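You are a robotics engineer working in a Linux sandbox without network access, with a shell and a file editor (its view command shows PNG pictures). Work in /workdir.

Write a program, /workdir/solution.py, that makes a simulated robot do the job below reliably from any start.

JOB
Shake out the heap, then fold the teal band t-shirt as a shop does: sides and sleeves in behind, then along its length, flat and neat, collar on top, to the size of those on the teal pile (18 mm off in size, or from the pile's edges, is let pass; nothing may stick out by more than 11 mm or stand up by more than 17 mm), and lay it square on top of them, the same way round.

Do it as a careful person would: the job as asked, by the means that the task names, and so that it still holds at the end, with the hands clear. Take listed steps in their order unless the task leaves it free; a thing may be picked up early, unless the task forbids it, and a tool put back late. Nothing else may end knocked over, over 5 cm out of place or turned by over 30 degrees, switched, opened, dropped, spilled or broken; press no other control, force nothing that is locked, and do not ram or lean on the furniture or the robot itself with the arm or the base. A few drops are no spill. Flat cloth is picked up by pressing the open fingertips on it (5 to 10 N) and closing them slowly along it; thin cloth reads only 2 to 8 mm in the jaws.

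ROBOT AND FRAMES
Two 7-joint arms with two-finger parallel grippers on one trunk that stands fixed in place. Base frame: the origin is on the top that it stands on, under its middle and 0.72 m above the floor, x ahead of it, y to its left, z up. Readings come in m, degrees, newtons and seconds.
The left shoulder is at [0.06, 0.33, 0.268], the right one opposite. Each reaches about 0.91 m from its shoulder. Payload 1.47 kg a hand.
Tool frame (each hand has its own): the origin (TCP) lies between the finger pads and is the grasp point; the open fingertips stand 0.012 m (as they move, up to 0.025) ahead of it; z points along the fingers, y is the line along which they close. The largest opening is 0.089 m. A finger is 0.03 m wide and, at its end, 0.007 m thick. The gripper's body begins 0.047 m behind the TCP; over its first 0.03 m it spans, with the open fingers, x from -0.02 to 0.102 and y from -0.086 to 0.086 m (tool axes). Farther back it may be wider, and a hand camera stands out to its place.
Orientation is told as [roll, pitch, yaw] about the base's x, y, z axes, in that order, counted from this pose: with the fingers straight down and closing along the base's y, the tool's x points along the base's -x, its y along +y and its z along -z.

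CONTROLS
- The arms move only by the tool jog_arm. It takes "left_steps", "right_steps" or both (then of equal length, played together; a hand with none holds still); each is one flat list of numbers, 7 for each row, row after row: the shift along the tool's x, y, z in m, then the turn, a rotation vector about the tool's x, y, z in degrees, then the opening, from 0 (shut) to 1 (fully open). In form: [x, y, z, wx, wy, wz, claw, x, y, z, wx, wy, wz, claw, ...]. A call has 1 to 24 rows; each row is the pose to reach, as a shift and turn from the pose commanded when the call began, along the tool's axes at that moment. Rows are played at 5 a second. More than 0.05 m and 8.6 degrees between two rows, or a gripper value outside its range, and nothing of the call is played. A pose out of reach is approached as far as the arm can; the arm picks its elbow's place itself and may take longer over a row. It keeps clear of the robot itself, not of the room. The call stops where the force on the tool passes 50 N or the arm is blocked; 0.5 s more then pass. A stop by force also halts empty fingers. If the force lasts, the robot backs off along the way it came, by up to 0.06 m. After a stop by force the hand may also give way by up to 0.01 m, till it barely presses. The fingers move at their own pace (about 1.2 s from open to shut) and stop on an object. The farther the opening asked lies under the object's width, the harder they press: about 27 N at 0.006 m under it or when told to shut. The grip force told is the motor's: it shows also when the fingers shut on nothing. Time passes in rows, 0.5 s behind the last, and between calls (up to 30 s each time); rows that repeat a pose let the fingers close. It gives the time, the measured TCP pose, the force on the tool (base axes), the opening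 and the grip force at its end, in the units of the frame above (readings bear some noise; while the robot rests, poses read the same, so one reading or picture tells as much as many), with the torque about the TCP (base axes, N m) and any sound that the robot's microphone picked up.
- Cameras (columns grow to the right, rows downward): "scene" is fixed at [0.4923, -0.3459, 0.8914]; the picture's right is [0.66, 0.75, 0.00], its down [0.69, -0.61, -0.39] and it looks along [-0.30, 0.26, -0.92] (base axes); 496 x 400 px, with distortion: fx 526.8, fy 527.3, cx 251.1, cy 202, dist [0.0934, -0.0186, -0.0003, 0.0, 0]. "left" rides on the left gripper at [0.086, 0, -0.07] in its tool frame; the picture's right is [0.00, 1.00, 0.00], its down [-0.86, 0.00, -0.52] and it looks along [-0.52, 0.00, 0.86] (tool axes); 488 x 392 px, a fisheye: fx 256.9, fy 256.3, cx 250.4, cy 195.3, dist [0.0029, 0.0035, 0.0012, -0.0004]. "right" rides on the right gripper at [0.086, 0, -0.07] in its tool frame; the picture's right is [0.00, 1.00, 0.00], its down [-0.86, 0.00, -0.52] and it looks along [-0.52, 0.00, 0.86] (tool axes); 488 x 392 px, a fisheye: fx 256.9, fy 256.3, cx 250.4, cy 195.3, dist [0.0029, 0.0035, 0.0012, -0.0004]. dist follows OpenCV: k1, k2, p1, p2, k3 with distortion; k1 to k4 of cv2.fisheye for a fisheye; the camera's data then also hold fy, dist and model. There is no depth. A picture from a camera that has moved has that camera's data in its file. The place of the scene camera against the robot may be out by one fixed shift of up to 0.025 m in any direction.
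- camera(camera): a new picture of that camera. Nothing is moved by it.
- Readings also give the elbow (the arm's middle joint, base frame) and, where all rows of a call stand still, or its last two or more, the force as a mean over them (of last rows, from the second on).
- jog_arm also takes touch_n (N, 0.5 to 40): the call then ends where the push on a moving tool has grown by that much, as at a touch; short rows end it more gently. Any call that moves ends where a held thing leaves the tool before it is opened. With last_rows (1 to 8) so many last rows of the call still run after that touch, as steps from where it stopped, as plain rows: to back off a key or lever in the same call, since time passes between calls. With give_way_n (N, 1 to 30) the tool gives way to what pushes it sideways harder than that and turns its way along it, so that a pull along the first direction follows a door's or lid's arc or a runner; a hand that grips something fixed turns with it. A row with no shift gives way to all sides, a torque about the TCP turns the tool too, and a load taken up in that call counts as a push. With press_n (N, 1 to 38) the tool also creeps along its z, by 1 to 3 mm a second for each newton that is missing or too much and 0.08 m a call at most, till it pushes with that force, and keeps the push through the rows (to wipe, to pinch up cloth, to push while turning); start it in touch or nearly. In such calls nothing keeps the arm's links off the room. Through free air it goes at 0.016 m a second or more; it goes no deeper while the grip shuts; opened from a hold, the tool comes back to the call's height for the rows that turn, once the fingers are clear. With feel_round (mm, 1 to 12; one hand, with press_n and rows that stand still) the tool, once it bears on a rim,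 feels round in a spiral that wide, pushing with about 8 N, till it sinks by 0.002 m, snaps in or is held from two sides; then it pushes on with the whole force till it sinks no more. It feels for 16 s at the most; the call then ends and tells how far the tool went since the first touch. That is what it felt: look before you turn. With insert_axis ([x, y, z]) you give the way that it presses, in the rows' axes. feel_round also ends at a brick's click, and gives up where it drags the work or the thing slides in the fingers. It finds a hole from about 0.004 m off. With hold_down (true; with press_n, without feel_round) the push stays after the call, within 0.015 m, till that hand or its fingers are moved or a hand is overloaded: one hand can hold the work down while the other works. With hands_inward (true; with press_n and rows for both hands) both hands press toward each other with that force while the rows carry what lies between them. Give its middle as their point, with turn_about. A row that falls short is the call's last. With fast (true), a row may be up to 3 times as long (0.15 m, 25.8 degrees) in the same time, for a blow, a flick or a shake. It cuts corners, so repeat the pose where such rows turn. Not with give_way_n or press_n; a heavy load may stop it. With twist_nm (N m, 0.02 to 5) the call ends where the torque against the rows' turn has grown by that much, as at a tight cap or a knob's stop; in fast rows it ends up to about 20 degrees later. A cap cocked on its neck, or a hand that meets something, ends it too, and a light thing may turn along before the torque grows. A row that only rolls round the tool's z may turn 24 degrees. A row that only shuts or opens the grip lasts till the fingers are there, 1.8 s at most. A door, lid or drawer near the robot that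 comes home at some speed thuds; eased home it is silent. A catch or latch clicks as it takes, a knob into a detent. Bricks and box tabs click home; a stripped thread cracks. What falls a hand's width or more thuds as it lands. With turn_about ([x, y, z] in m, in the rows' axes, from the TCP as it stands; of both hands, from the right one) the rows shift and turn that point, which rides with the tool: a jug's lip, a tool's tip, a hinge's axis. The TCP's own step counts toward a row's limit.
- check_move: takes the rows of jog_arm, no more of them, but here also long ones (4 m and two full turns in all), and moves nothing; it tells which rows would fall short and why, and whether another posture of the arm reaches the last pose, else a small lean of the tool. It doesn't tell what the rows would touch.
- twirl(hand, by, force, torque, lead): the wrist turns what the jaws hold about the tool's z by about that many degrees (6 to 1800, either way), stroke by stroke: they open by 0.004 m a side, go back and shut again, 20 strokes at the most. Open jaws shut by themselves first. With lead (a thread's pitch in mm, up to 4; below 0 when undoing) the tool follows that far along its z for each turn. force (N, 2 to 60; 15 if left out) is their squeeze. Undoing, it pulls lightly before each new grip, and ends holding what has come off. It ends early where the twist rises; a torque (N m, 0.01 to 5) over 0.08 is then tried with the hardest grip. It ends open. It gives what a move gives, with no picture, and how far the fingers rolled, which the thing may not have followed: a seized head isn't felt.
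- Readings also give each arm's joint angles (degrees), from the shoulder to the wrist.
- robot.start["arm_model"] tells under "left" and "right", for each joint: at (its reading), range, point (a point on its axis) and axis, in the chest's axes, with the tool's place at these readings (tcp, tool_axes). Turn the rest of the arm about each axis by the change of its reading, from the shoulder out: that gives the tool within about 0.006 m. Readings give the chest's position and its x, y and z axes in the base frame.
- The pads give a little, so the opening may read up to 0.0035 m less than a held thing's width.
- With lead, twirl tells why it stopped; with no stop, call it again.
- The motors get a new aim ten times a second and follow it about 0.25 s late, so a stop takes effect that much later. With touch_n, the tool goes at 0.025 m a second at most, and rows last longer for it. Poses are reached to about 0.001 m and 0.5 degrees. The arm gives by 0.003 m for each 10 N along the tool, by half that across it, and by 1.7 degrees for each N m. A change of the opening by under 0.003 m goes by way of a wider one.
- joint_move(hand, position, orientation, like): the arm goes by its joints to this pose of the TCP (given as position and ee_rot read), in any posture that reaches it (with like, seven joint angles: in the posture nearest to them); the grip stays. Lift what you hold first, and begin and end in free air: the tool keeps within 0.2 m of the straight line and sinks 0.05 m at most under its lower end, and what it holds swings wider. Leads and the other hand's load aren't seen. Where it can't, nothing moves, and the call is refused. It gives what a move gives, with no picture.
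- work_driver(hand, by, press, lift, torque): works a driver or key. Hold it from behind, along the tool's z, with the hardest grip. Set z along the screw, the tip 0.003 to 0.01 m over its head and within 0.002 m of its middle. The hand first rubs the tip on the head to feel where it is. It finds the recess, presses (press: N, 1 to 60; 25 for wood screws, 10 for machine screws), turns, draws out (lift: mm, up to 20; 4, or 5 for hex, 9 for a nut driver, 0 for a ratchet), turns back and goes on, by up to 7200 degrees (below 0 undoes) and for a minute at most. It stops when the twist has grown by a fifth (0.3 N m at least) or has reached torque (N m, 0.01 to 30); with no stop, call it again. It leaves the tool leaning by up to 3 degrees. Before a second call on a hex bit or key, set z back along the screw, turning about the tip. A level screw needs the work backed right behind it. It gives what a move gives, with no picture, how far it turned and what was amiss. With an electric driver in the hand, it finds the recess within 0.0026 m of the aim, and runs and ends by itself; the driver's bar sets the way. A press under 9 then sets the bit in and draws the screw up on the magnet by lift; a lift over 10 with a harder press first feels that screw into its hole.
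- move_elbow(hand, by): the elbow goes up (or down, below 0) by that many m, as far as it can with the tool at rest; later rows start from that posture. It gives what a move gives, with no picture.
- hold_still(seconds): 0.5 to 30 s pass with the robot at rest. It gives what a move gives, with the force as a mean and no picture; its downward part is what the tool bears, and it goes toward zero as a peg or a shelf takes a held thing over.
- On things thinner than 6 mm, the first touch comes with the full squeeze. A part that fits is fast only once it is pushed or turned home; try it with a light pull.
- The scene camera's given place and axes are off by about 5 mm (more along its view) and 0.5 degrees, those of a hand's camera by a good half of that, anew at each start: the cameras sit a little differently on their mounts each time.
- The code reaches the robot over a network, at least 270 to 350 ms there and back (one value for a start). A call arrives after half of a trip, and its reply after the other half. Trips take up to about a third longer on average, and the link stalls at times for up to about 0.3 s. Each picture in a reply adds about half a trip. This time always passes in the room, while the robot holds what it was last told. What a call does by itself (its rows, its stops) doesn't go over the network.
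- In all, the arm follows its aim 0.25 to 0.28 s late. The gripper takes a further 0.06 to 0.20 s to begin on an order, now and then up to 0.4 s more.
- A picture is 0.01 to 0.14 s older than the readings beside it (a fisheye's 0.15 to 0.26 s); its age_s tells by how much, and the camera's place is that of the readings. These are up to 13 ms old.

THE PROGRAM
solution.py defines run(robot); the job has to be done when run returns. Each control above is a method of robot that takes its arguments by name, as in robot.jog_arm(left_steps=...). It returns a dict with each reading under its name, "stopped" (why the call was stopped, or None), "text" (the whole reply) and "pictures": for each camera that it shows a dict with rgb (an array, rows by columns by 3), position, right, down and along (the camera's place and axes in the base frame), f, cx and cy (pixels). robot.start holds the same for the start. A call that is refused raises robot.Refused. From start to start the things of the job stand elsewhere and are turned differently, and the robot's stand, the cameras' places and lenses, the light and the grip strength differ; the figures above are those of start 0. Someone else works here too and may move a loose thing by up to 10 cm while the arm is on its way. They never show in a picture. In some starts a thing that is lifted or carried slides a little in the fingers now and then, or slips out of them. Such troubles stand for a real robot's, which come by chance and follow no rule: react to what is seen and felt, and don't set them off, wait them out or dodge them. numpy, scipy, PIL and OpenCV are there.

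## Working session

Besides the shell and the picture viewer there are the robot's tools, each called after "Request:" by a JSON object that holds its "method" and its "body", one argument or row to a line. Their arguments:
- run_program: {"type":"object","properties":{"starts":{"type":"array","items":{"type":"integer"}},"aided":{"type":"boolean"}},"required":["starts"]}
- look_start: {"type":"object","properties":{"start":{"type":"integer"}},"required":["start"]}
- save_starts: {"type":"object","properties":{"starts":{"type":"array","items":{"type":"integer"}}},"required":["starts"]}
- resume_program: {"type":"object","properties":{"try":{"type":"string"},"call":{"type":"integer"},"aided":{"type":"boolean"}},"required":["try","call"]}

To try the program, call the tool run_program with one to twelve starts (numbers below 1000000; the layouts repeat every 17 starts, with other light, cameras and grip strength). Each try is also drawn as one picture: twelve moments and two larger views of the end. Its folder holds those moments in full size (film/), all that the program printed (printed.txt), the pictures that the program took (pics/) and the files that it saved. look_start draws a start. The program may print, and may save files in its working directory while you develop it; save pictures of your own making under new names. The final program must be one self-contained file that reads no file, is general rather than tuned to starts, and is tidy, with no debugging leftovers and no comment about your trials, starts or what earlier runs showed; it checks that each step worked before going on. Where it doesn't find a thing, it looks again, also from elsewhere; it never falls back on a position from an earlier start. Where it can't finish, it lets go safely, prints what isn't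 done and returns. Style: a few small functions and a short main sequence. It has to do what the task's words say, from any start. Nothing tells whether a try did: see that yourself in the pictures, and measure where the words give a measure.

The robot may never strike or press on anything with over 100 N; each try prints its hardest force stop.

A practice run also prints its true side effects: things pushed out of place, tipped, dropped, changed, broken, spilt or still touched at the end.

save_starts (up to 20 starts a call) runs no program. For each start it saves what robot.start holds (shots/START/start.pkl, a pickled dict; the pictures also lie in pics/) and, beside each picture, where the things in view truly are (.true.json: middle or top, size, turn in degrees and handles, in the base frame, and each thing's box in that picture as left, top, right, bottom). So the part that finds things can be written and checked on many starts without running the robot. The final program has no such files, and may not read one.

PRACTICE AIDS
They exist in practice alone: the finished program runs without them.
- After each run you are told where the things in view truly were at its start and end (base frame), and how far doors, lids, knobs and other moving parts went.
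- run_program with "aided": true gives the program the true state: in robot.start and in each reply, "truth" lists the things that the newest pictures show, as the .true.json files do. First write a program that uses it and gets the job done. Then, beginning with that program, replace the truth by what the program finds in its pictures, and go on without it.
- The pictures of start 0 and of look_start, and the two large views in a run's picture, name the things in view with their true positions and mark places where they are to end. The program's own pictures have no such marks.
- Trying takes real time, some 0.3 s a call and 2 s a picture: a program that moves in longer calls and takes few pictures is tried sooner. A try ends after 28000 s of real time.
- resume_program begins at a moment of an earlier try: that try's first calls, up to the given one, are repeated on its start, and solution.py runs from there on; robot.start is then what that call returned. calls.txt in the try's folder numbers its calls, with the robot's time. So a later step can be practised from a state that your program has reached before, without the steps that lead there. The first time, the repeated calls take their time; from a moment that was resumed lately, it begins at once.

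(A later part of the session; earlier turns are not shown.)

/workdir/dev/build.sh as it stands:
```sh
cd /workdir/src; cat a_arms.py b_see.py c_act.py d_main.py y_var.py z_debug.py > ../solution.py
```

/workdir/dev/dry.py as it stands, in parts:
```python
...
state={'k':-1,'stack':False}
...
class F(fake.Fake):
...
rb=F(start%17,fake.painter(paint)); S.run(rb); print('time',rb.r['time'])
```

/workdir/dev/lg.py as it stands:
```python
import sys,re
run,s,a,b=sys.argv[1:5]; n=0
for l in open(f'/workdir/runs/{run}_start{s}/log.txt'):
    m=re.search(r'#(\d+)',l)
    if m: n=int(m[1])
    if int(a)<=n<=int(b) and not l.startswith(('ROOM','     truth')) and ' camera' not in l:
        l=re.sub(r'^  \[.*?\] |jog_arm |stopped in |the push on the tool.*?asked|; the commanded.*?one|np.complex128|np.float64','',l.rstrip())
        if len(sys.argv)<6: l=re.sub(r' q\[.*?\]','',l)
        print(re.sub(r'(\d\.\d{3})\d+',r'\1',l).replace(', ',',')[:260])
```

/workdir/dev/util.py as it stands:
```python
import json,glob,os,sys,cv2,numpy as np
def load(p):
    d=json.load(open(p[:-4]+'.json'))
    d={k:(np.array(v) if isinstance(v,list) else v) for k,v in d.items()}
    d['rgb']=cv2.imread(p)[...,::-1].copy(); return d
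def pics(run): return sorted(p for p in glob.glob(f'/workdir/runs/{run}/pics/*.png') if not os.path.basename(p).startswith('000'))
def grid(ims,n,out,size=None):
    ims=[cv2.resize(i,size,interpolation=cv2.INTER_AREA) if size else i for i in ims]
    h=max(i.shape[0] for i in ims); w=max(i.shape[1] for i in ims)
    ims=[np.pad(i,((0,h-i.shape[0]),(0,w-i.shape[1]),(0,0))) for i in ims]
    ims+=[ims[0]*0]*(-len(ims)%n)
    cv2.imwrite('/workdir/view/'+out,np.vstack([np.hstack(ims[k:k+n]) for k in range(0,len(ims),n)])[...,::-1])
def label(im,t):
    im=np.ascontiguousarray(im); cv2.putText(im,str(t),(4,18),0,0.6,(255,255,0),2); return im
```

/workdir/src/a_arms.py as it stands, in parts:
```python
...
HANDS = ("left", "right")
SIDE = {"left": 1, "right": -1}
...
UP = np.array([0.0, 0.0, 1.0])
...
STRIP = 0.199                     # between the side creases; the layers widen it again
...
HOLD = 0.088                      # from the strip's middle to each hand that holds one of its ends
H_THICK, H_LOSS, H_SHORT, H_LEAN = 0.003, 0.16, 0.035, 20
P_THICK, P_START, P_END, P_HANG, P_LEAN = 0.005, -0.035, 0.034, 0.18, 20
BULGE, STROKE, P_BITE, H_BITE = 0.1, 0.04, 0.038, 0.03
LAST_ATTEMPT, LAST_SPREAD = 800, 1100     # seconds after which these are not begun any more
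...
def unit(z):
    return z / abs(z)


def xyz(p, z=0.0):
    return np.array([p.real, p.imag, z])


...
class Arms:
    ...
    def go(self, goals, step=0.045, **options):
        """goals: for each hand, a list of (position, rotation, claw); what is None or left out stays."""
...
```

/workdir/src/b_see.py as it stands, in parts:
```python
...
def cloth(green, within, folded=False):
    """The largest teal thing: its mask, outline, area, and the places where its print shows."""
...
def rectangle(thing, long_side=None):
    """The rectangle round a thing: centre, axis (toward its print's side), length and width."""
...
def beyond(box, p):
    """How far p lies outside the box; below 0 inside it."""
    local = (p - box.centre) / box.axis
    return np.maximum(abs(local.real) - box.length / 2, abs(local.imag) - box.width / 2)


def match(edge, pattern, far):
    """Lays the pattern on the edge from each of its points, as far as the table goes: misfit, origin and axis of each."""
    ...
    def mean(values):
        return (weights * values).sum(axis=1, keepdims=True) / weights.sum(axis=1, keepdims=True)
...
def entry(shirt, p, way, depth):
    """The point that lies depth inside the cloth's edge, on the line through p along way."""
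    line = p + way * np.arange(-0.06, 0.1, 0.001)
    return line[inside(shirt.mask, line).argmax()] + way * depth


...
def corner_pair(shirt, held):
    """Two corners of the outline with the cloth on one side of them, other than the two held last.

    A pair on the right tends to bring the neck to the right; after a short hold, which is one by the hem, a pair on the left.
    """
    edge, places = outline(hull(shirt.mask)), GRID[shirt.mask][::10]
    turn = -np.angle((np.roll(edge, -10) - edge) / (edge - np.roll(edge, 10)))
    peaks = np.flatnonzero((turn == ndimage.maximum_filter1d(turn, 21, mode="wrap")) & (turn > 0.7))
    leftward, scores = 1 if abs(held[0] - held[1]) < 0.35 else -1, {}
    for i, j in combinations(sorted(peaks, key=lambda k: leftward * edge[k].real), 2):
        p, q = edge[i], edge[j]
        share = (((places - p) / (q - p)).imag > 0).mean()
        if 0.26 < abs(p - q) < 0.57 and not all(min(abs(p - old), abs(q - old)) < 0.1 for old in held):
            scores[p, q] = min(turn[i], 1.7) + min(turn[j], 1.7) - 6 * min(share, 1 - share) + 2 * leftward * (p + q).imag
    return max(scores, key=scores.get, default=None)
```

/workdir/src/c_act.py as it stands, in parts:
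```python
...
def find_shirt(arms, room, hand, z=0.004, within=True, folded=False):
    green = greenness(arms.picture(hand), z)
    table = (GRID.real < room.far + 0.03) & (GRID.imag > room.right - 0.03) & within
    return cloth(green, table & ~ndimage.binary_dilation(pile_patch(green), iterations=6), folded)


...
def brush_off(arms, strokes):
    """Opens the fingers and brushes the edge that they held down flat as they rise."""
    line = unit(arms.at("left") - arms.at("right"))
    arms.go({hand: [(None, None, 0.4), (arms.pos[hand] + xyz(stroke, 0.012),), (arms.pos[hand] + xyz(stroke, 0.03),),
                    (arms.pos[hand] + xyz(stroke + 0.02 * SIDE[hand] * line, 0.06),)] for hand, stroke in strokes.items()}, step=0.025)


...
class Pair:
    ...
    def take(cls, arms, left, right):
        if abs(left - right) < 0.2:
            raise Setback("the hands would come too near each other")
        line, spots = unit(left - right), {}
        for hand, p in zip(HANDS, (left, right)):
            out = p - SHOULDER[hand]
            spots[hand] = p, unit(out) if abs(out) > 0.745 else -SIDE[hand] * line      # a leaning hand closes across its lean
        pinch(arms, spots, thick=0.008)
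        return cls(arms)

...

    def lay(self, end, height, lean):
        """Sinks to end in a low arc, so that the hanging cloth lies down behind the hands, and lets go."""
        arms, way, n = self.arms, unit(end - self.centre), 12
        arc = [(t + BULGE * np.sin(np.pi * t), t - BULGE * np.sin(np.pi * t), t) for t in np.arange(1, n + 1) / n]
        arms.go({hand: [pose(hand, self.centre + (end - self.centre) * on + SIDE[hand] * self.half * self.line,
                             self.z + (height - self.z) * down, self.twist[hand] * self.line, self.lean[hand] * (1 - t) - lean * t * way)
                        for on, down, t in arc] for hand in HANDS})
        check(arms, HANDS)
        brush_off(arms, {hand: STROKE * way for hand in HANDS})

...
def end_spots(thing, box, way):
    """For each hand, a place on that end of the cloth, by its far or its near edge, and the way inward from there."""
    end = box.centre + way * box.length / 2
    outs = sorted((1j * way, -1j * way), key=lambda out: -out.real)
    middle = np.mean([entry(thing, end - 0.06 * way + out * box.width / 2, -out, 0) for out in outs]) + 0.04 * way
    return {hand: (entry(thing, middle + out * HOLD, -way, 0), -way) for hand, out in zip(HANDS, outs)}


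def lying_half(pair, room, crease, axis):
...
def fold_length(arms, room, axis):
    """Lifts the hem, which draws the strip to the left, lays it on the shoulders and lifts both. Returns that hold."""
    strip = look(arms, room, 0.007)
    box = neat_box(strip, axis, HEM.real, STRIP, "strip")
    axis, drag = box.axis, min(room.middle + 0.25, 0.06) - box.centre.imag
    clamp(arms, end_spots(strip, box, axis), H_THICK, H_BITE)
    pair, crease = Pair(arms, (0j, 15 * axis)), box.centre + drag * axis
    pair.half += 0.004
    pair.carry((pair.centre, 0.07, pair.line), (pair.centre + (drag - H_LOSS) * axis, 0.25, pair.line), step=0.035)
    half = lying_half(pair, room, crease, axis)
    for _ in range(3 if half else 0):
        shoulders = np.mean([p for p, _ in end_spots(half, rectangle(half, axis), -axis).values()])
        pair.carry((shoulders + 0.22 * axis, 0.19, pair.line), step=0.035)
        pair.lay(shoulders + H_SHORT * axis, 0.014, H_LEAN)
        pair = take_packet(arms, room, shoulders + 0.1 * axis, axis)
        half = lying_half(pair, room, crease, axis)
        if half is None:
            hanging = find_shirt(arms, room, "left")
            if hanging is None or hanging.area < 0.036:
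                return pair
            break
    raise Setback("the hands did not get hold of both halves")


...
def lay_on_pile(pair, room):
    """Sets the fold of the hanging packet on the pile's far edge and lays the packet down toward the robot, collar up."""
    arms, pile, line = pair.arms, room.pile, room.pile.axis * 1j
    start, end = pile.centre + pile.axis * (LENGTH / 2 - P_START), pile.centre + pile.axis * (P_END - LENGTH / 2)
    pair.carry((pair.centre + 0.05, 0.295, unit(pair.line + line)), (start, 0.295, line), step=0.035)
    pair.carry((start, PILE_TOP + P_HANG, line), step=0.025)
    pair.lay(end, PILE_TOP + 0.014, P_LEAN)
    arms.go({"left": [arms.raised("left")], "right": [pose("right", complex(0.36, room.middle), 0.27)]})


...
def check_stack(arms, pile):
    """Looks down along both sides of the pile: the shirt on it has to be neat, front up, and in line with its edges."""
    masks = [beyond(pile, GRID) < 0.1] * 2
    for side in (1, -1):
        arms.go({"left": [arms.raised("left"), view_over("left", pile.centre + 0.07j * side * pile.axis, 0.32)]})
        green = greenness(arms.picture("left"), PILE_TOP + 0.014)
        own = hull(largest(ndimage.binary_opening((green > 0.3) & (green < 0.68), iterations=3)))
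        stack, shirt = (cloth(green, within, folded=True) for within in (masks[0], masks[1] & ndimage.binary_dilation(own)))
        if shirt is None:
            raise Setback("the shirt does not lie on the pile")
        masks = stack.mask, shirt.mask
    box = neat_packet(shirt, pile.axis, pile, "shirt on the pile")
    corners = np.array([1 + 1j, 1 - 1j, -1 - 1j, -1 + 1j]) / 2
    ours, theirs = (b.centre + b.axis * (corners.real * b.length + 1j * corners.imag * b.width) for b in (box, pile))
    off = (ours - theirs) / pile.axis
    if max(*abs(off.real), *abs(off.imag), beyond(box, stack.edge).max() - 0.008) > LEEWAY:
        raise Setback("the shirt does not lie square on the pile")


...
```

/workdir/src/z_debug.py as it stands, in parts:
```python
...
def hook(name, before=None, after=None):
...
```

View /workdir/view/a.png

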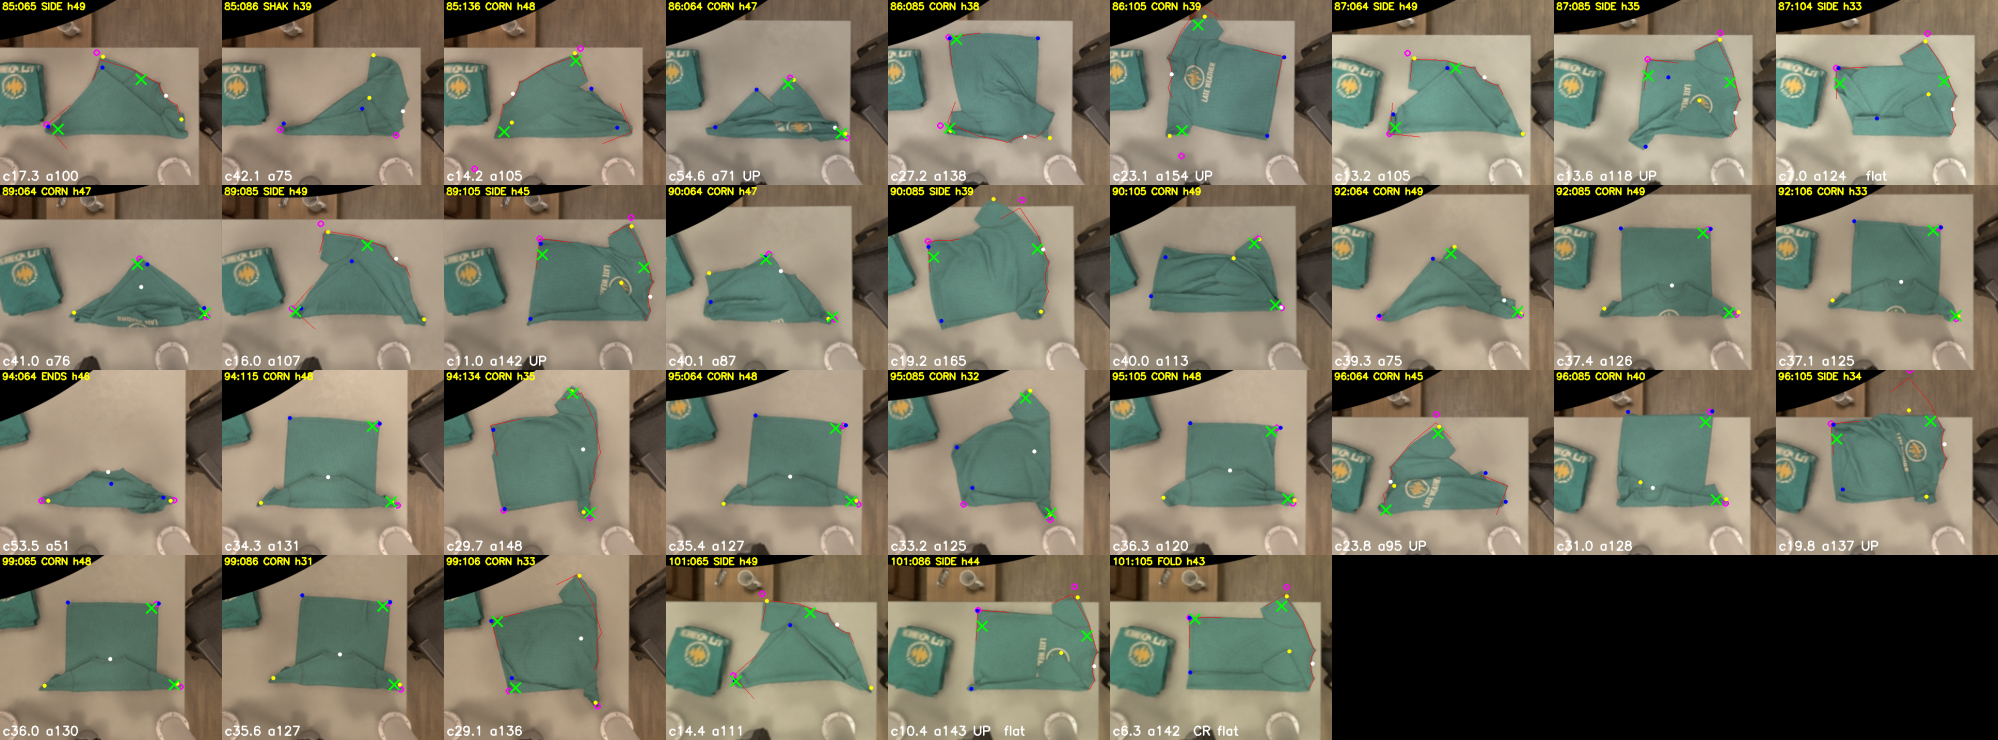

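```bash
cd /workdir; export OMP_NUM_THREADS=1 OPENBLAS_NUM_THREADS=1; python dev/lg.py 032 92 62 70 | cut -c1-200; python dev/lg.py 032 99 46 54 | cut -c1-200; grep -h "press_n" runs/032_*/log.txt | wc -l; grep -h -A2 "press_n" runs/032_*/log.txt | grep press_n | grep -E " w(0\.|-0\.)" | sed 's/q\[[^]]*\]//g' | cut -c1-200; cat dev/dry.py
```

```text
t=167.9 #62 1   L [0.295,0.329,0.424] F[-0.2,0.0,-0.2] w88.8 R [0.364,-0.172,0.504] F[0.2,0.2,-0.2] w88.8
  area 0.126
SEEN area 0.126 up False {'cost': 0.037,'sign': -1,'axis': (-0.945+0.325j),'out': (0.325+0.945j),'neck': (0.57-0.181j),'top_axis': (-0.987+0.160j),'hem': (0.194+0.122j),'low_axis': (-0.962-0.272j),'sq
CORNERS [(0.557-0.257j),(0.225-0.364j)]
t=171.6 #64 joint_move    R [0.23,-0.337,0.294] F[-0.3,1.1,-0.4] w88.8
t=175.0 #65 joint_move    L [0.538,-0.230,0.293] F[0.0,0.6,-0.3] w88.8
t=177.6 #66 8   L [0.542,-0.233,0.035] F[0.4,0.3,-0.3] w40.2 R [0.235,-0.338,0.038] F[0.5,0.5,0.1] w40.0
t=181.1 #67 8 {'press_n': 7}  L [0.543,-0.235,0.027] F[-0.8,1.1,6.3] w0.0 R [0.234,-0.337,0.031] F[-1.3,1.5,9.4] w4.0
t=183.2 #68 2   L [0.542,-0.233,0.035] F[0.1,-0.1,0.9] w57.6
t=186.7 #69 8 {'press_n': 7}  L [0.543,-0.234,0.027] F[-0.6,1.6,5.0] w0.0
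SETBACK the fingers took no cloth
t=190.0 #70 2   L [0.538,-0.229,0.059] F[-0.8,-0.5,0.5] w36.3
t=125.5 #46 1   L [0.295,0.330,0.423] F[-1.2,-0.5,-0.2] w88.8 R [0.365,-0.159,0.503] F[0.3,-0.4,0.4] w88.7
  area 0.130
SEEN area 0.130 up False {'cost': 0.036,'sign': -1,'axis': (-0.925+0.379j),'out': (0.379+0.925j),'neck': (0.552-0.187j),'top_axis': (-0.987+0.157j),'hem': (0.179+0.150j),'low_axis': (-0.984-0.176j),'s
CORNERS [(0.539-0.265j),(0.218-0.358j)]
t=128.3 #48 joint_move    R [0.224,-0.333,0.294] F[0.6,0.4,-0.3] w88.7
t=132.3 #49 joint_move    L [0.519,-0.237,0.293] F[0.3,-0.6,0.1] w88.8
t=135.6 #50 8   L [0.520,-0.244,0.037] F[0.0,-0.7,-0.7] w40.1 R [0.227,-0.333,0.038] F[-0.3,-1.4,0.1] w40.4
t=142.9 #51 8 {'press_n': 7}  L [0.523,-0.246,0.027] F[-0.1,1.3,6.8] w0.0 R [0.226,-0.333,0.031] F[1.4,1.5,7.2] w5.3
t=144.4 #52 2   L [0.521,-0.240,0.033] F[0.6,0.1,0.2] w57.5
t=147.9 #53 8 {'press_n': 7}  L [0.523,-0.242,0.027] F[-1.2,2.2,6.5] w0.0
SETBACK the fingers took no cloth
t=150.2 #54 2   L [0.518,-0.236,0.060] F[-0.1,0.1,0.0] w35.9
100
  [1716] t=181.1 #67 jog_arm 8 {'press_n': 7}  L [0.5437, -0.2353, 0.0272] F[-0.8, 1.1, 6.3] w0.0  R [0.2342, -0.3373, 0.0314] F[-1.3, 1.5, 9.4] w4.0 
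  [1772] t=186.7 #69 jog_arm 8 {'press_n': 7}  L [0.5431, -0.2344, 0.0272] F[-0.6, 1.6, 5.0] w0.0 
  [1483] t=142.9 #51 jog_arm 8 {'press_n': 7}  L [0.5232, -0.2467, 0.0275] F[-0.1, 1.3, 6.8] w0.0  R [0.2268, -0.3334, 0.0316] F[1.4, 1.5, 7.2] w5.3 
  [1531] t=147.9 #53 jog_arm 8 {'press_n': 7}  L [0.5235, -0.2423, 0.0271] F[-1.2, 2.2, 6.5] w0.0 
import sys,os; sys.path[:0]=['/workdir/dev','/workdir']
os.environ['START']=sys.argv[1]
import numpy as np, cv2, fake, solution as S
LAY = {0:(.54,-.43,.367+.267j,93),1:(.645,-.37,.412+.301j,95),2:(.595,-.43,.372+.262j,76),4:(.6,-.53,.358+.209j,105),5:(.64,-.38,.417+.356j,111),6:(.635,-.37,.423+.336j,74),7:(.69,-.43,.455+.29j,80),8:(.64,-.37,.441+.349j,82),9:(.74,-.37,.54+.341j,106),10:(.69,-.43,.544+.263j,107),11:(.55,-.43,.317+.296j,74),12:(.55,-.43,.345+.251j,99),13:(.74,-.37,.541+.345j,107),14:(.74,-.37,.557+.3j,97),15:(.74,-.38,.536+.32j,111),16:(.545,-.48,.319+.206j,75)}
start=int(sys.argv[1]); collar=-1; quiet=len(sys.argv)<3
far,right,pc,yaw=LAY[start%17]; pa=np.exp(1j*np.radians(yaw-90))
half=np.r_[S.TOP_EDGE[4:],0.19+0.174j,S.HEM,0.48]
fold=np.array([0.015,0.011+0.03j,S.NECK,0.008+0.07j,0.023+0.1j,0.48+0.1j,0.48])
def shape(a,b,x,y,ink=True,collar=-1):
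    ax=-1j*collar; P=np.r_[a,b.conj()[::-1]]; P=P if (1j*ax).real>0 else P.conj()
    return x+1j*y+(P-0.24)*ax, ink and x+1j*y+(0.15-0.24)*ax
state={'k':-1,'stack':False}
def shapes(m):
    circ=np.exp(1j*np.linspace(0,6.28,20))
    x=np.clip(far-.38,.225,.27)+.105
    return [(far-.13-.2j+0.1*circ,None),(0.38+1j*m+0.06*circ.real+0.15j*circ.imag,None),(0.38+1j*(m-.05)+0.06*circ.real+0.18j*circ.imag,None),
      (np.array([.22+.25j,.27-.25j,.51+.05j])+1j*m,None), shape(half,half,0.37,m,collar=1), shape(half,half,0.37,m), shape(half,fold,x,m,None), shape(fold,fold,x,m-.0135,None),
      shape(fold,fold,x,min(m+.25,.06),None),(x+1j*min(m+.25,.06)-.12j+np.array([.105+.12j,.105-.095j,.055-.12j,-.055-.12j,-.105-.095j,-.105+.12j]),None)]
def paint(xy):
    z=xy[...,0]+1j*xy[...,1]; im=np.zeros(z.shape+(3,),'u1'); im[:]=(110,75,45)
    im[(z.real<far)&(z.imag>right)]=(165,145,120)
    cam=complex(*state['cam'][:2]); h=0.055 if state['stack'] else 0.035
    l=(cam+(z-cam)*(1-h/state['cam'][2])-pc)/pa; im[(abs(l.real)<.122)&(abs(l.imag)<.1075)]=(58,94,80) if state['stack'] else (42,88,75); im[abs(l-.04)<.03]=(220,180,100)
    if 0<=state['k']<10 and not state['stack']:
        P,ink=shapes(state['m'])[min(state['k'],9)]; m=np.zeros(S.GRID.shape,'u1'); c=(S.CORNER-P)/S.CELL
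        cv2.fillPoly(m,[np.c_[c.imag,c.real].round().astype('i4')],1); im[S.inside(m,z)>0]=(58,94,80)
        if ink: im[abs(z-ink)<.03]=(220,180,100)
    return im
fs=S.find_shirt
def find(arms,room,*a,**k):
    state['k']+=1; state['m']=room.middle; return fs(arms,room,*a,**k)
S.find_shirt=find
S.hook('pat_flat',lambda *a:state.update(stack=True))
class F(fake.Fake):
    def jog_arm(s,**k):
        if 'touch_n' in k:
            for h in s.p:
                if h+'_steps' in k: k[h+'_steps']=k[h+'_steps'][:14]
            r=super().jog_arm(**k); r['stopped']='the force on the tool changed by as much as was asked'; return r
        return super().jog_arm(**k)
    def camera(s,camera):
        if camera!='scene': state['cam']=s.p[camera]+s.R[camera].apply([.086,0,-.07])
        return super().camera(camera)
    def out(s,**k):
        r=super().out(**k); r['text']=''; r['stopped']=None; r['truth']=[]
        for h in s.p:
            if abs(s.q[h][6])>165: print('  !! J7',h,s.n,s.q[h].round())
        return r
if quiet: S.say=lambda *a: None if str(a[0]).startswith(('  [','SEEN','ROOM','  ')) else print(*[x for x in a if isinstance(x,str)],'call',rb.n,'t',round(rb.r['time']))
S.LAST_ATTEMPT=1
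if os.environ.get('EXP'): state['k']=6
rb=F(start%17,fake.painter(paint)); S.run(rb); print('time',rb.r['time'])
```

```bash
cd /workdir; export OMP_NUM_THREADS=1 OPENBLAS_NUM_THREADS=1; cp -r src dev/src_v032; python - <<'E'
import sys; sys.path.insert(0,'/workdir/dev'); from sub import sub
sub('src/b_see.py',[('''    A pair on the right tends to bring the neck to the right; after a short hold, which is one by the hem, a pair on the left.
''','''    The span of the last hold tells what was held. After sleeves a pair on the right brings the neck to the right,
    after the hem one on the left does; after one side, the far pair opens the other side.
'''),
('''    leftward, scores = 1 if abs(held[0] - held[1]) < 0.35 else -1, {}
    for i, j in combinations(sorted(peaks, key=lambda k: leftward * edge[k].real), 2):''',
'''    toward, scores = (1j, 1, -1j)[np.digitize(abs(held[0] - held[1]), [0.295, 0.385])], {}
    for i, j in combinations(sorted(peaks, key=lambda k: -(edge[k] / toward).imag), 2):'''),
("2 * leftward * (p + q).imag","2 * ((p + q) / toward).real")])
sub('src/c_act.py',[("abs(out) > 0.745","abs(out) > 0.715"),
('''    """Opens the fingers and brushes the edge that they held down flat as they rise."""
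    line = unit(arms.at("left") - arms.at("right"))
    arms.go({hand: [(None, None, 0.4), (arms.pos[hand] + xyz(stroke, 0.012),), (arms.pos[hand] + xyz(stroke, 0.03),),
                    (arms.pos[hand] + xyz(stroke + 0.02 * SIDE[hand] * line, 0.06),)] for hand, stroke in strokes.items()}, step=0.025)
''','''    """Opens the fingers and, swinging them from the wrist, brushes the edge that they held down flat as they rise."""
    line, goals = unit(arms.at("left") - arms.at("right")), {}
    for hand, stroke in strokes.items():
        at, rot = arms.pos[hand] + xyz(stroke), Rot.from_rotvec(xyz(-4j * stroke)) * arms.rot[hand]
        goals[hand] = [(None, None, 0.4), (at + 0.008 * UP, rot), (at + 0.03 * UP,), (at + xyz(0.02 * SIDE[hand] * line, 0.06),)]
    arms.go(goals, step=0.025)
'''),
("def lay(self, end, height, lean):","def lay(self, end, height):"),
("self.lean[hand] * (1 - t) - lean * t * way)","self.lean[hand] * (1 - t))"),
("0.014, H_LEAN)","0.014)"),("PILE_TOP + 0.014, P_LEAN)","PILE_TOP + 0.014)"),
('''    """For each hand, a place on that end of the cloth, by its far or its near edge, and the way inward from there."""
    end = box.centre + way * box.length / 2
    outs = sorted((1j * way, -1j * way), key=lambda out: -out.real)
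    middle = np.mean([entry(thing, end - 0.06 * way + out * box.width / 2, -out, 0) for out in outs]) + 0.04 * way
    return {hand: (entry(thing, middle + out * HOLD, -way, 0), -way) for hand, out in zip(HANDS, outs)}
''','''    """For each hand, a place on that end of the cloth, by its far or its near edge, and the way inward from there."""
    end = box.centre + way * box.length / 2
    outs = sorted((1j * way, -1j * way), key=lambda out: -out.real)
    middle = np.mean([entry(thing, end - 0.06 * way + out * box.width / 2, -out, 0) for out in outs]) + 0.04 * way
    middle = np.mean([entry(thing, middle + out * 0.078, -way, 0) for out in outs])
    return {hand: (middle + out * HOLD, -way) for hand, out in zip(HANDS, outs)}
''')])
sub('src/a_arms.py',[("H_THICK, H_LOSS, H_SHORT, H_LEAN = 0.003, 0.16, 0.035, 20","H_THICK, H_LOSS, H_SHORT = 0.003, 0.16, 0.037"),("P_THICK, P_START, P_END, P_HANG, P_LEAN = 0.005, -0.035, 0.034, 0.18, 20","P_THICK, P_START, P_END, P_HANG = 0.006, -0.035, 0.036, 0.18"),("0.1, 0.04, 0.038, 0.03","0.1, 0.04, 0.041, 0.03")])
E
sh dev/build.sh; cat > /tmp/sp.py <<'E'
import sys; sys.path[:0]=['/workdir/dev','/workdir']
from holds import *
import solution as S
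for run in ['030_start58','031_start58']+[f'032_start{s}' for s in (86,89,90,92,95,96,101)]:
    ps=pics(run); k=-1
    for l in open(f'/workdir/runs/{run}/log.txt'):
        if ' camera ' in l: k+=1
        m=re.match(r'(STRIP|PACKET) ',l)
        if m:
            P=m[1]=='PACKET'; pic=load(ps[k]); th=S.find_shirt(NS(picture=lambda h:pic),NS(far=.7,right=-.5),'right',.016 if P else .007,folded=P)
            box=S.rectangle(th,1j); way=-box.axis if P else box.axis; end=box.centre+way*box.length/2
            print(run,m[1],'%.3f'%box.length,[[round(1000*((S.entry(th,end-.02*way+sg*1j*way*v,-way,0)-end)/way).real) for v in (.06,.07,.078,.088)] for sg in (1,-1)],[np.round(1000*(p-end)/way) for p,_ in S.end_spots(th,box,way).values()])
E
python /tmp/sp.py; cat dev/stk.py
```

```text
030_start58 STRIP 0.480 [[2, 3, 4, 3], [-2, 1, 2, 0]] [np.complex128(3-85j), np.complex128(3+91j)]
030_start58 PACKET 0.244 [[0, -3, -10, -17], [-5, -8, -11, -16]] [np.complex128(-12+89j), np.complex128(-12-87j)]
031_start58 STRIP 0.479 [[3, 5, 5, 5], [-2, -1, 2, 0]] [np.complex128(2-86j), np.complex128(2+90j)]
031_start58 PACKET 0.251 [[1, -6, -11, -16], [-7, -12, -15, -20]] [np.complex128(-12+87j), np.complex128(-12-89j)]
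032_start86 STRIP 0.478 [[-1, -3, 1, 0], [1, 1, 3, 1]] [np.complex128(1-87j), np.complex128(1+89j)]
032_start89 STRIP 0.471 [[-2, -1, 1, 3], [2, 6, 8, 6]] [np.complex128(4-88j), np.complex128(4+88j)]
032_start89 PACKET 0.252 [[-1, -6, -11, -17], [-3, -6, -7, -10]] [np.complex128(-9+88j), np.complex128(-9-88j)]
032_start90 STRIP 0.478 [[-2, -3, -3, -1], [4, 6, 6, 5]] [np.complex128(1-86j), np.complex128(1+90j)]
032_start92 STRIP 0.472 [[-1, 1, 3, 5], [1, 1, 3, 1]] [np.complex128(3-87j), np.complex128(3+90j)]
032_start95 STRIP 0.472 [[-3, -1, 1, 1], [2, 4, 6, 4]] [np.complex128(3-85j), np.complex128(3+90j)]
032_start96 STRIP 0.475 [[-1, 1, 3, 3], [1, 3, -1, -32]] [np.complex128(2-85j), np.complex128(2+91j)]
032_start96 PACKET 0.242 [[-3, -8, -12, -17], [-7, -13, -18, -28]] [np.complex128(-15+89j), np.complex128(-15-87j)]
032_start101 STRIP 0.480 [[-3, -1, -1, 1], [3, 5, 4, 2]] [np.complex128(1-87j), np.complex128(1+89j)]
032_start101 PACKET 0.248 [[0, 0, -5, -12], [-9, -16, -20, -28]] [np.complex128(-13+90j), np.complex128(-13-86j)]
import sys,re; sys.path[:0]=['/workdir/dev','/workdir']
from util import *
import solution as S
from types import SimpleNamespace as NS
def px(z): c=(S.CORNER-z)/S.CELL; return np.array([c.imag,c.real]).T
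ims=[]; got=[]
S.hook('cloth',after=lambda r,*a,**k: got.append(r))
for a in sys.argv[1:]:
  for d in sorted(glob.glob(f'/workdir/runs/{a}' if '_' in a else f'/workdir/runs/{a}_start*'),key=lambda s:int(s.split('start')[1])):
    run=os.path.basename(d); ps=pics(run); k=-1
    for l in open(d+'/log.txt'):
        if ' camera ' in l: k+=1
        if l.startswith('  pile'): pile=NS(**{'print':0.013-0.004j,**eval(l[7:])})
        if l.startswith('STACK'):
            two=[load(p) for p in ps[k-1:k+1]]; it=iter(two); print(run)
            arms=NS(go=lambda *a:None,raised=lambda h:(),picture=lambda h:next(it))
            try: S.check_stack(arms,pile)
            except S.Setback as e: pass
            st,sh=got[-2:]; x,y=px(pile.centre).astype(int); g=S.greenness(two[1],S.PILE_TOP+0.014)
            for im in [(255*(S.from_above(two[1],S.PILE_TOP+0.014)/255)**.7).astype('u1')]+([cv2.applyColorMap((np.nan_to_num(g).clip(0,1)*255).astype('u1'),cv2.COLORMAP_JET)[...,::-1]] if os.environ.get('G') else []):
                im=cv2.resize(im[y-80:y+80,x-80:x+80],None,fx=3,fy=3,interpolation=cv2.INTER_CUBIC)
                for t,col in ((st,(255,255,255)),(sh,(255,0,0))):
                    if t: cv2.polylines(im,[((px(t.edge)-[x-80,y-80]+.33)*3).astype('i4')],1,col,1)
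                ims.append(label(im,run))
grid(ims,min(4,len(ims)),'a.png')
```

```bash
cd /workdir; export OMP_NUM_THREADS=1 OPENBLAS_NUM_THREADS=1; python - <<'E'
import sys; sys.path.insert(0,'/workdir/dev'); from sub import sub
sub('src/c_act.py',[("*abs(off.imag), beyond(box","*abs(off.imag), beyond(pile, shirt.edge).max(), beyond(box")])
sub('dev/stk.py',[("st,sh=got[-2:];","st,sh=got[-2:]; b=S.beyond(pile,sh.edge); print('   beyond pile',b.max().round(4),b.min().round(4));")])
sub('dev/dry.py',[("if 0<=state['k']<10 and","if 0<=state['k']<10 and"),("class F(fake.Fake):","if os.environ.get('GAP'): S.hook('brush_off',lambda *a:print('gap',rb.n,fake.gap(rb.q).round(3),rb.q['left'].round(),rb.q['right'].round()),lambda *a:print('gap',rb.n,fake.gap(rb.q).round(3),rb.q['left'].round(),rb.q['right'].round()))\nclass F(fake.Fake):")])
E
sh dev/build.sh; python dev/stk.py 029 030 031 032 022 023| cut -c1-200 | grep -v ^STACK | paste -sd' ' | sed 's/ 0[23][0-9]_/\n&/g'; for s in 11 4; do GAP=1 python dev/dry.py $s | sed -n '/STRIP/,$p' > /tmp/d$s.txt & done; wait;  for s in 12 14; do GAP=1 python dev/dry.py $s | sed -n '/STRIP/,$p' > /tmp/d$s.txt & done; wait; cat /tmp/d11.txt /tmp/d4.txt /tmp/d12.txt /tmp/d14.txt
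```

```text
029_start58 DONE    beyond pile 0.0106 -0.0287
 030_start58 SETBACK the shirt does not lie square on the pile    beyond pile 0.0095 -0.0342
 031_start58 SETBACK the shirt does not lie square on the pile    beyond pile 0.022 -0.0325
 032_start89 DONE    beyond pile 0.0143 -0.0321
 032_start101 SETBACK the shirt does not lie square on the pile    beyond pile 0.0083 -0.0192
 022_start34 SETBACK the shirt does not lie on the pile
STRIP beyond 0.0036 fill 1.002 call 69 t 148
  !! arms close call 70 row 4 0.044 [0.42 0.11 0.03] [0.24 0.11 0.03]
  !! arms close call 71 row 0 0.043 [0.42 0.11 0.02] [0.24 0.11 0.02]
gap 75 0.075 [48. 36.  4. 99. -4. 45. 53.] [ 47. -13.   1. 169.   1.  24.  48.]
gap 76 0.103 [44. 34.  8. 94.  2. 45. 49.] [ 46. -32.   4. 168.  -5.  51.  53.]
PACKET beyond 0.0000 fill 0.991 call 78 t 167
gap 86 0.069 [  5. -38. -31. 172. -25.  49.  71.] [74. 32.  1. 99. -1. 49.  1.]
  !! arms close call 87 row 2 0.044 [0.22 0.42 0.09] [0.17 0.25 0.09]
gap 87 0.049 [  2. -45. -26. 164. -24.  73.  69.] [ 71.  23.   6. 102.   8.  55.  -3.]
PAT call 89 t 193
STACK beyond 0.0001 fill 1.012 call 94 t 213
DONE call 94 t 213
time 213.30000000000007
STRIP beyond 0.0036 fill 1.000 call 69 t 148
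gap 75 0.074 [51. 37.  1. 98. -1. 45. 52.] [ 48. -14.  -2. 170.  -1.  24.  47.]
gap 76 0.102 [47. 35.  5. 92.  4. 46. 48.] [ 47. -34.   2. 169.  -6.  52.  52.]
PACKET beyond 0.0000 fill 0.990 call 78 t 167
gap 86 0.066 [ 23. -35.  -9. 173.  -7.  49. 126.] [ 63.  17.  -2. 122.   1.  41. -45.]
gap 87 0.106 [ 23. -49. -11. 168.  -4.  75. 123.] [ 61.   8.  -1. 122.   8.  57. -50.]
PAT call 89 t 195
STACK beyond 0.0003 fill 1.012 call 94 t 215
DONE call 94 t 215
time 215.10000000000005
STRIP beyond 0.0036 fill 1.000 call 69 t 147
  !! arms close call 71 row 6 0.044 [0.42 0.06 0.02] [0.24 0.06 0.02]
gap 75 0.074 [49. 36.  3. 99. -2. 45. 53.] [ 47. -13.   1. 169.   1.  24.  48.]
gap 76 0.102 [45. 34.  7. 94.  3. 45. 48.] [ 46. -32.   4. 168.  -5.  51.  53.]
PACKET beyond 0.0000 fill 0.991 call 78 t 166
gap 86 0.073 [ 15. -36. -17. 173. -12.  53. 110.] [ 68.  22.  -2. 114.   1.  44. -34.]
gap 87 0.113 [ 14. -48. -17. 167. -10.  79. 107.] [ 65.  13.   1. 115.   9.  57. -39.]
PAT call 89 t 194
STACK beyond 0.0003 fill 1.011 call 94 t 214
DONE call 94 t 214
time 213.50000000000006
STRIP beyond 0.0037 fill 0.999 call 69 t 148
  !! arms close call 70 row 2 0.043 [0.46 0.11 0.09] [0.29 0.11 0.09]
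  !! arms close call 71 row 0 0.041 [0.46 0.12 0.02] [0.29 0.12 0.02]
gap 75 0.071 [45. 41.  4. 91. -3. 48. 50.] [ 41.  -7.   1. 163.   0.  24.  42.]
gap 76 0.1 [41. 39.  8. 85.  1. 49. 46.] [ 40. -24.   3. 162.  -7.  48.  48.]
PACKET beyond 0.0000 fill 0.990 call 78 t 167
  !! arms close call 83 row 5 0.044 [0.46 0.03 0.26] [0.29 0.03 0.26]
gap 86 0.076 [ 18.   3. -24. 141.   2.  36.  89.] [ 50.  52.   3.  64.  -3.  64. -44.]
gap 87 0.116 [ 16.  -6. -25. 137.  -4.  58.  90.] [ 47.  45.   6.  66.   2.  76. -46.]
PAT call 89 t 196
STACK beyond 0.0003 fill 1.010 call 94 t 216
DONE call 94 t 216
time 215.90000000000003
Traceback (most recent call last):
  File "/workdir/dev/stk.py", line 19, in <module>
    st,sh=got[-2:]; b=S.beyond(pile,sh.edge); print('   beyond pile',b.max().round(4),b.min().round(4)); x,y=px(pile.centre).astype(int); g=S.greenness(two[1],S.PILE_TOP+0.014)
                                    ^^^^^^^
AttributeError: 'NoneType' object has no attribute 'edge'
```

```bash
cd /workdir; export OMP_NUM_THREADS=1 OPENBLAS_NUM_THREADS=1; G=1 python dev/stk.py 029 030 031 032 | grep STACK | cut -c1-200
```

```text
STACK {'centre': (0.4477+0.2936j), 'axis': (0.9877-0.1564j), 'length': 0.234, 'width': 0.2121} beyond 0.0019 fill 0.957 (0.017+0.0049j) [197, 205, 212, 215, 214, 209, 195]
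STACK {'centre': (0.4487+0.3j), 'axis': (0.9954-0.0958j), 'length': 0.2271, 'width': 0.2057} beyond 0.0015 fill 0.969 (0.0094+0.0089j) [202, 204, 206, 207, 207, 203, 192]
STACK {'centre': (0.4818+0.2848j), 'axis': (0.9799-0.1994j), 'length': 0.234, 'width': 0.2093} beyond 0.0007 fill 0.972 (0.015+0.0003j) [195, 207, 209, 210, 210, 208, 201]
STACK {'centre': (0.3614+0.2017j), 'axis': (0.9613+0.2756j), 'length': 0.2266, 'width': 0.215} beyond 0.0043 fill 0.926 (0.0026+0.0001j) [219, 218, 215, 211, 208, 205, 146]
STACK {'centre': (0.3135+0.2111j), 'axis': (0.9304-0.3665j), 'length': 0.2358, 'width': 0.1997} beyond 0.0007 fill 0.982 (-0.0084+0.01j) [192, 197, 200, 200, 199, 198, 195]
```

View /workdir/view/a.png

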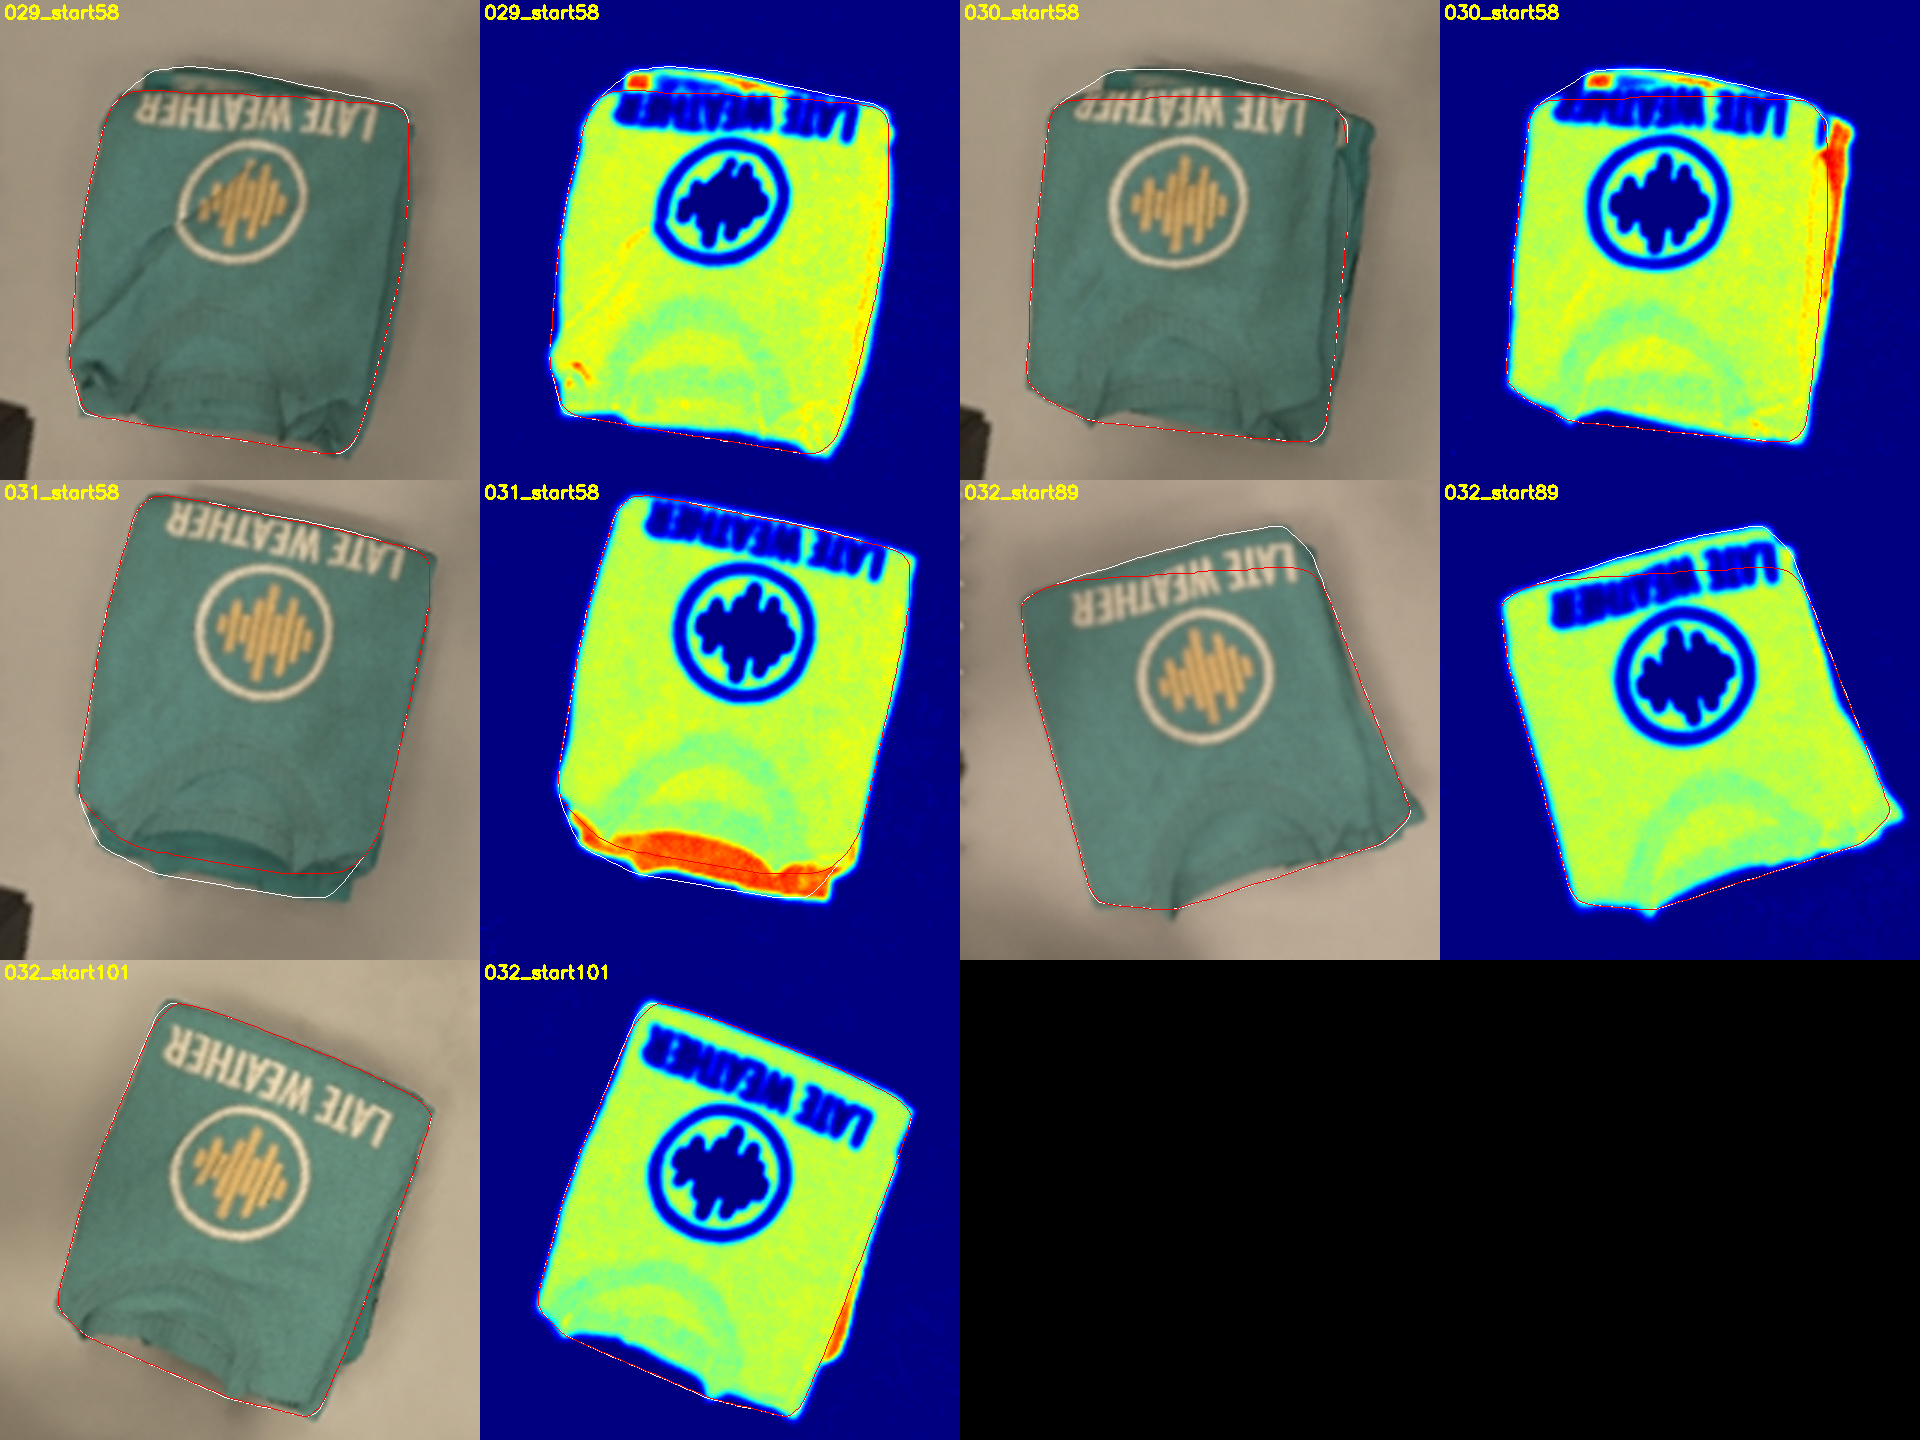

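```bash
cd /workdir; export OMP_NUM_THREADS=1 OPENBLAS_NUM_THREADS=1; python - <<'E'
import sys; sys.path.insert(0,'/workdir/dev'); from sub import sub
sub('src/c_act.py',[('''        stack, shirt = (cloth(green, within, folded=True) for within in (masks[0], masks[1] & ndimage.binary_dilation(own)))
''','''        nearer = ndimage.distance_transform_edt(~own) < ndimage.distance_transform_edt(~(green > 0.68))
        stack, shirt = (cloth(green, within, folded=True) for within in (masks[0], masks[1] & nearer & own.any()))
''')])
sub('dev/stk.py',[("b=S.beyond(pile,sh.edge);","b=S.beyond(pile,(sh or st).edge);")])
E
sh dev/build.sh; N=5 python dev/stk.py 029 030 031 032 022 023 | cut -c1-200| sed "s/'centre.*'length'//"; python - <<'E'
import cv2
i=cv2.imread('/workdir/view/a.png'); cv2.imwrite('/workdir/view/a.png',cv2.resize(i,None,fx=.7,fy=.7,interpolation=cv2.INTER_AREA))
E
```

```text
029_start58
STACK {: 0.2385, 'width': 0.2122} beyond 0.0017 fill 0.957 (0.0155+0.0049j) [197, 206, 212, 215, 214, 208, 188]
DONE
   beyond pile 0.0106 -0.0271
030_start58
STACK {: 0.2324, 'width': 0.2057} beyond 0.0023 fill 0.964 (0.0092+0.0086j) [202, 204, 206, 207, 207, 203, 186]
SETBACK the shirt does not lie square on the pile
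   beyond pile 0.0095 -0.0307
031_start58
STACK {: 0.2314, 'width': 0.2096} beyond 0.0006 fill 0.973 (-0.0009+0.0003j) [198, 207, 209, 210, 210, 208, 201]
SETBACK the shirt does not lie square on the pile
   beyond pile 0.022 -0.0341
032_start89
STACK {: 0.2308, 'width': 0.2148} beyond 0.0031 fill 0.970 (0.0034-0.0071j) [219, 218, 214, 211, 208, 204, 191]
DONE
   beyond pile 0.0145 -0.0159
032_start101
STACK {: 0.2363, 'width': 0.1997} beyond 0.0008 fill 0.982 (-0.009+0.0098j) [192, 197, 200, 200, 200, 199, 196]
SETBACK the shirt does not lie square on the pile
   beyond pile 0.0089 -0.0193
022_start34
SETBACK the shirt does not lie on the pileTraceback (most recent call last):
  File "/workdir/dev/stk.py", line 19, in <module>
    st,sh=got[-2:]; b=S.beyond(pile,(sh or st).edge); print('   beyond pile',b.max().round(4),b.min().round(4)); x,y=px(pile.centre).astype(int); g=S.greenness(two[1],S.PILE_TOP+0.014)
                                    ^^^^^^^^^^^^^^^
AttributeError: 'NoneType' object has no attribute 'edge'
```

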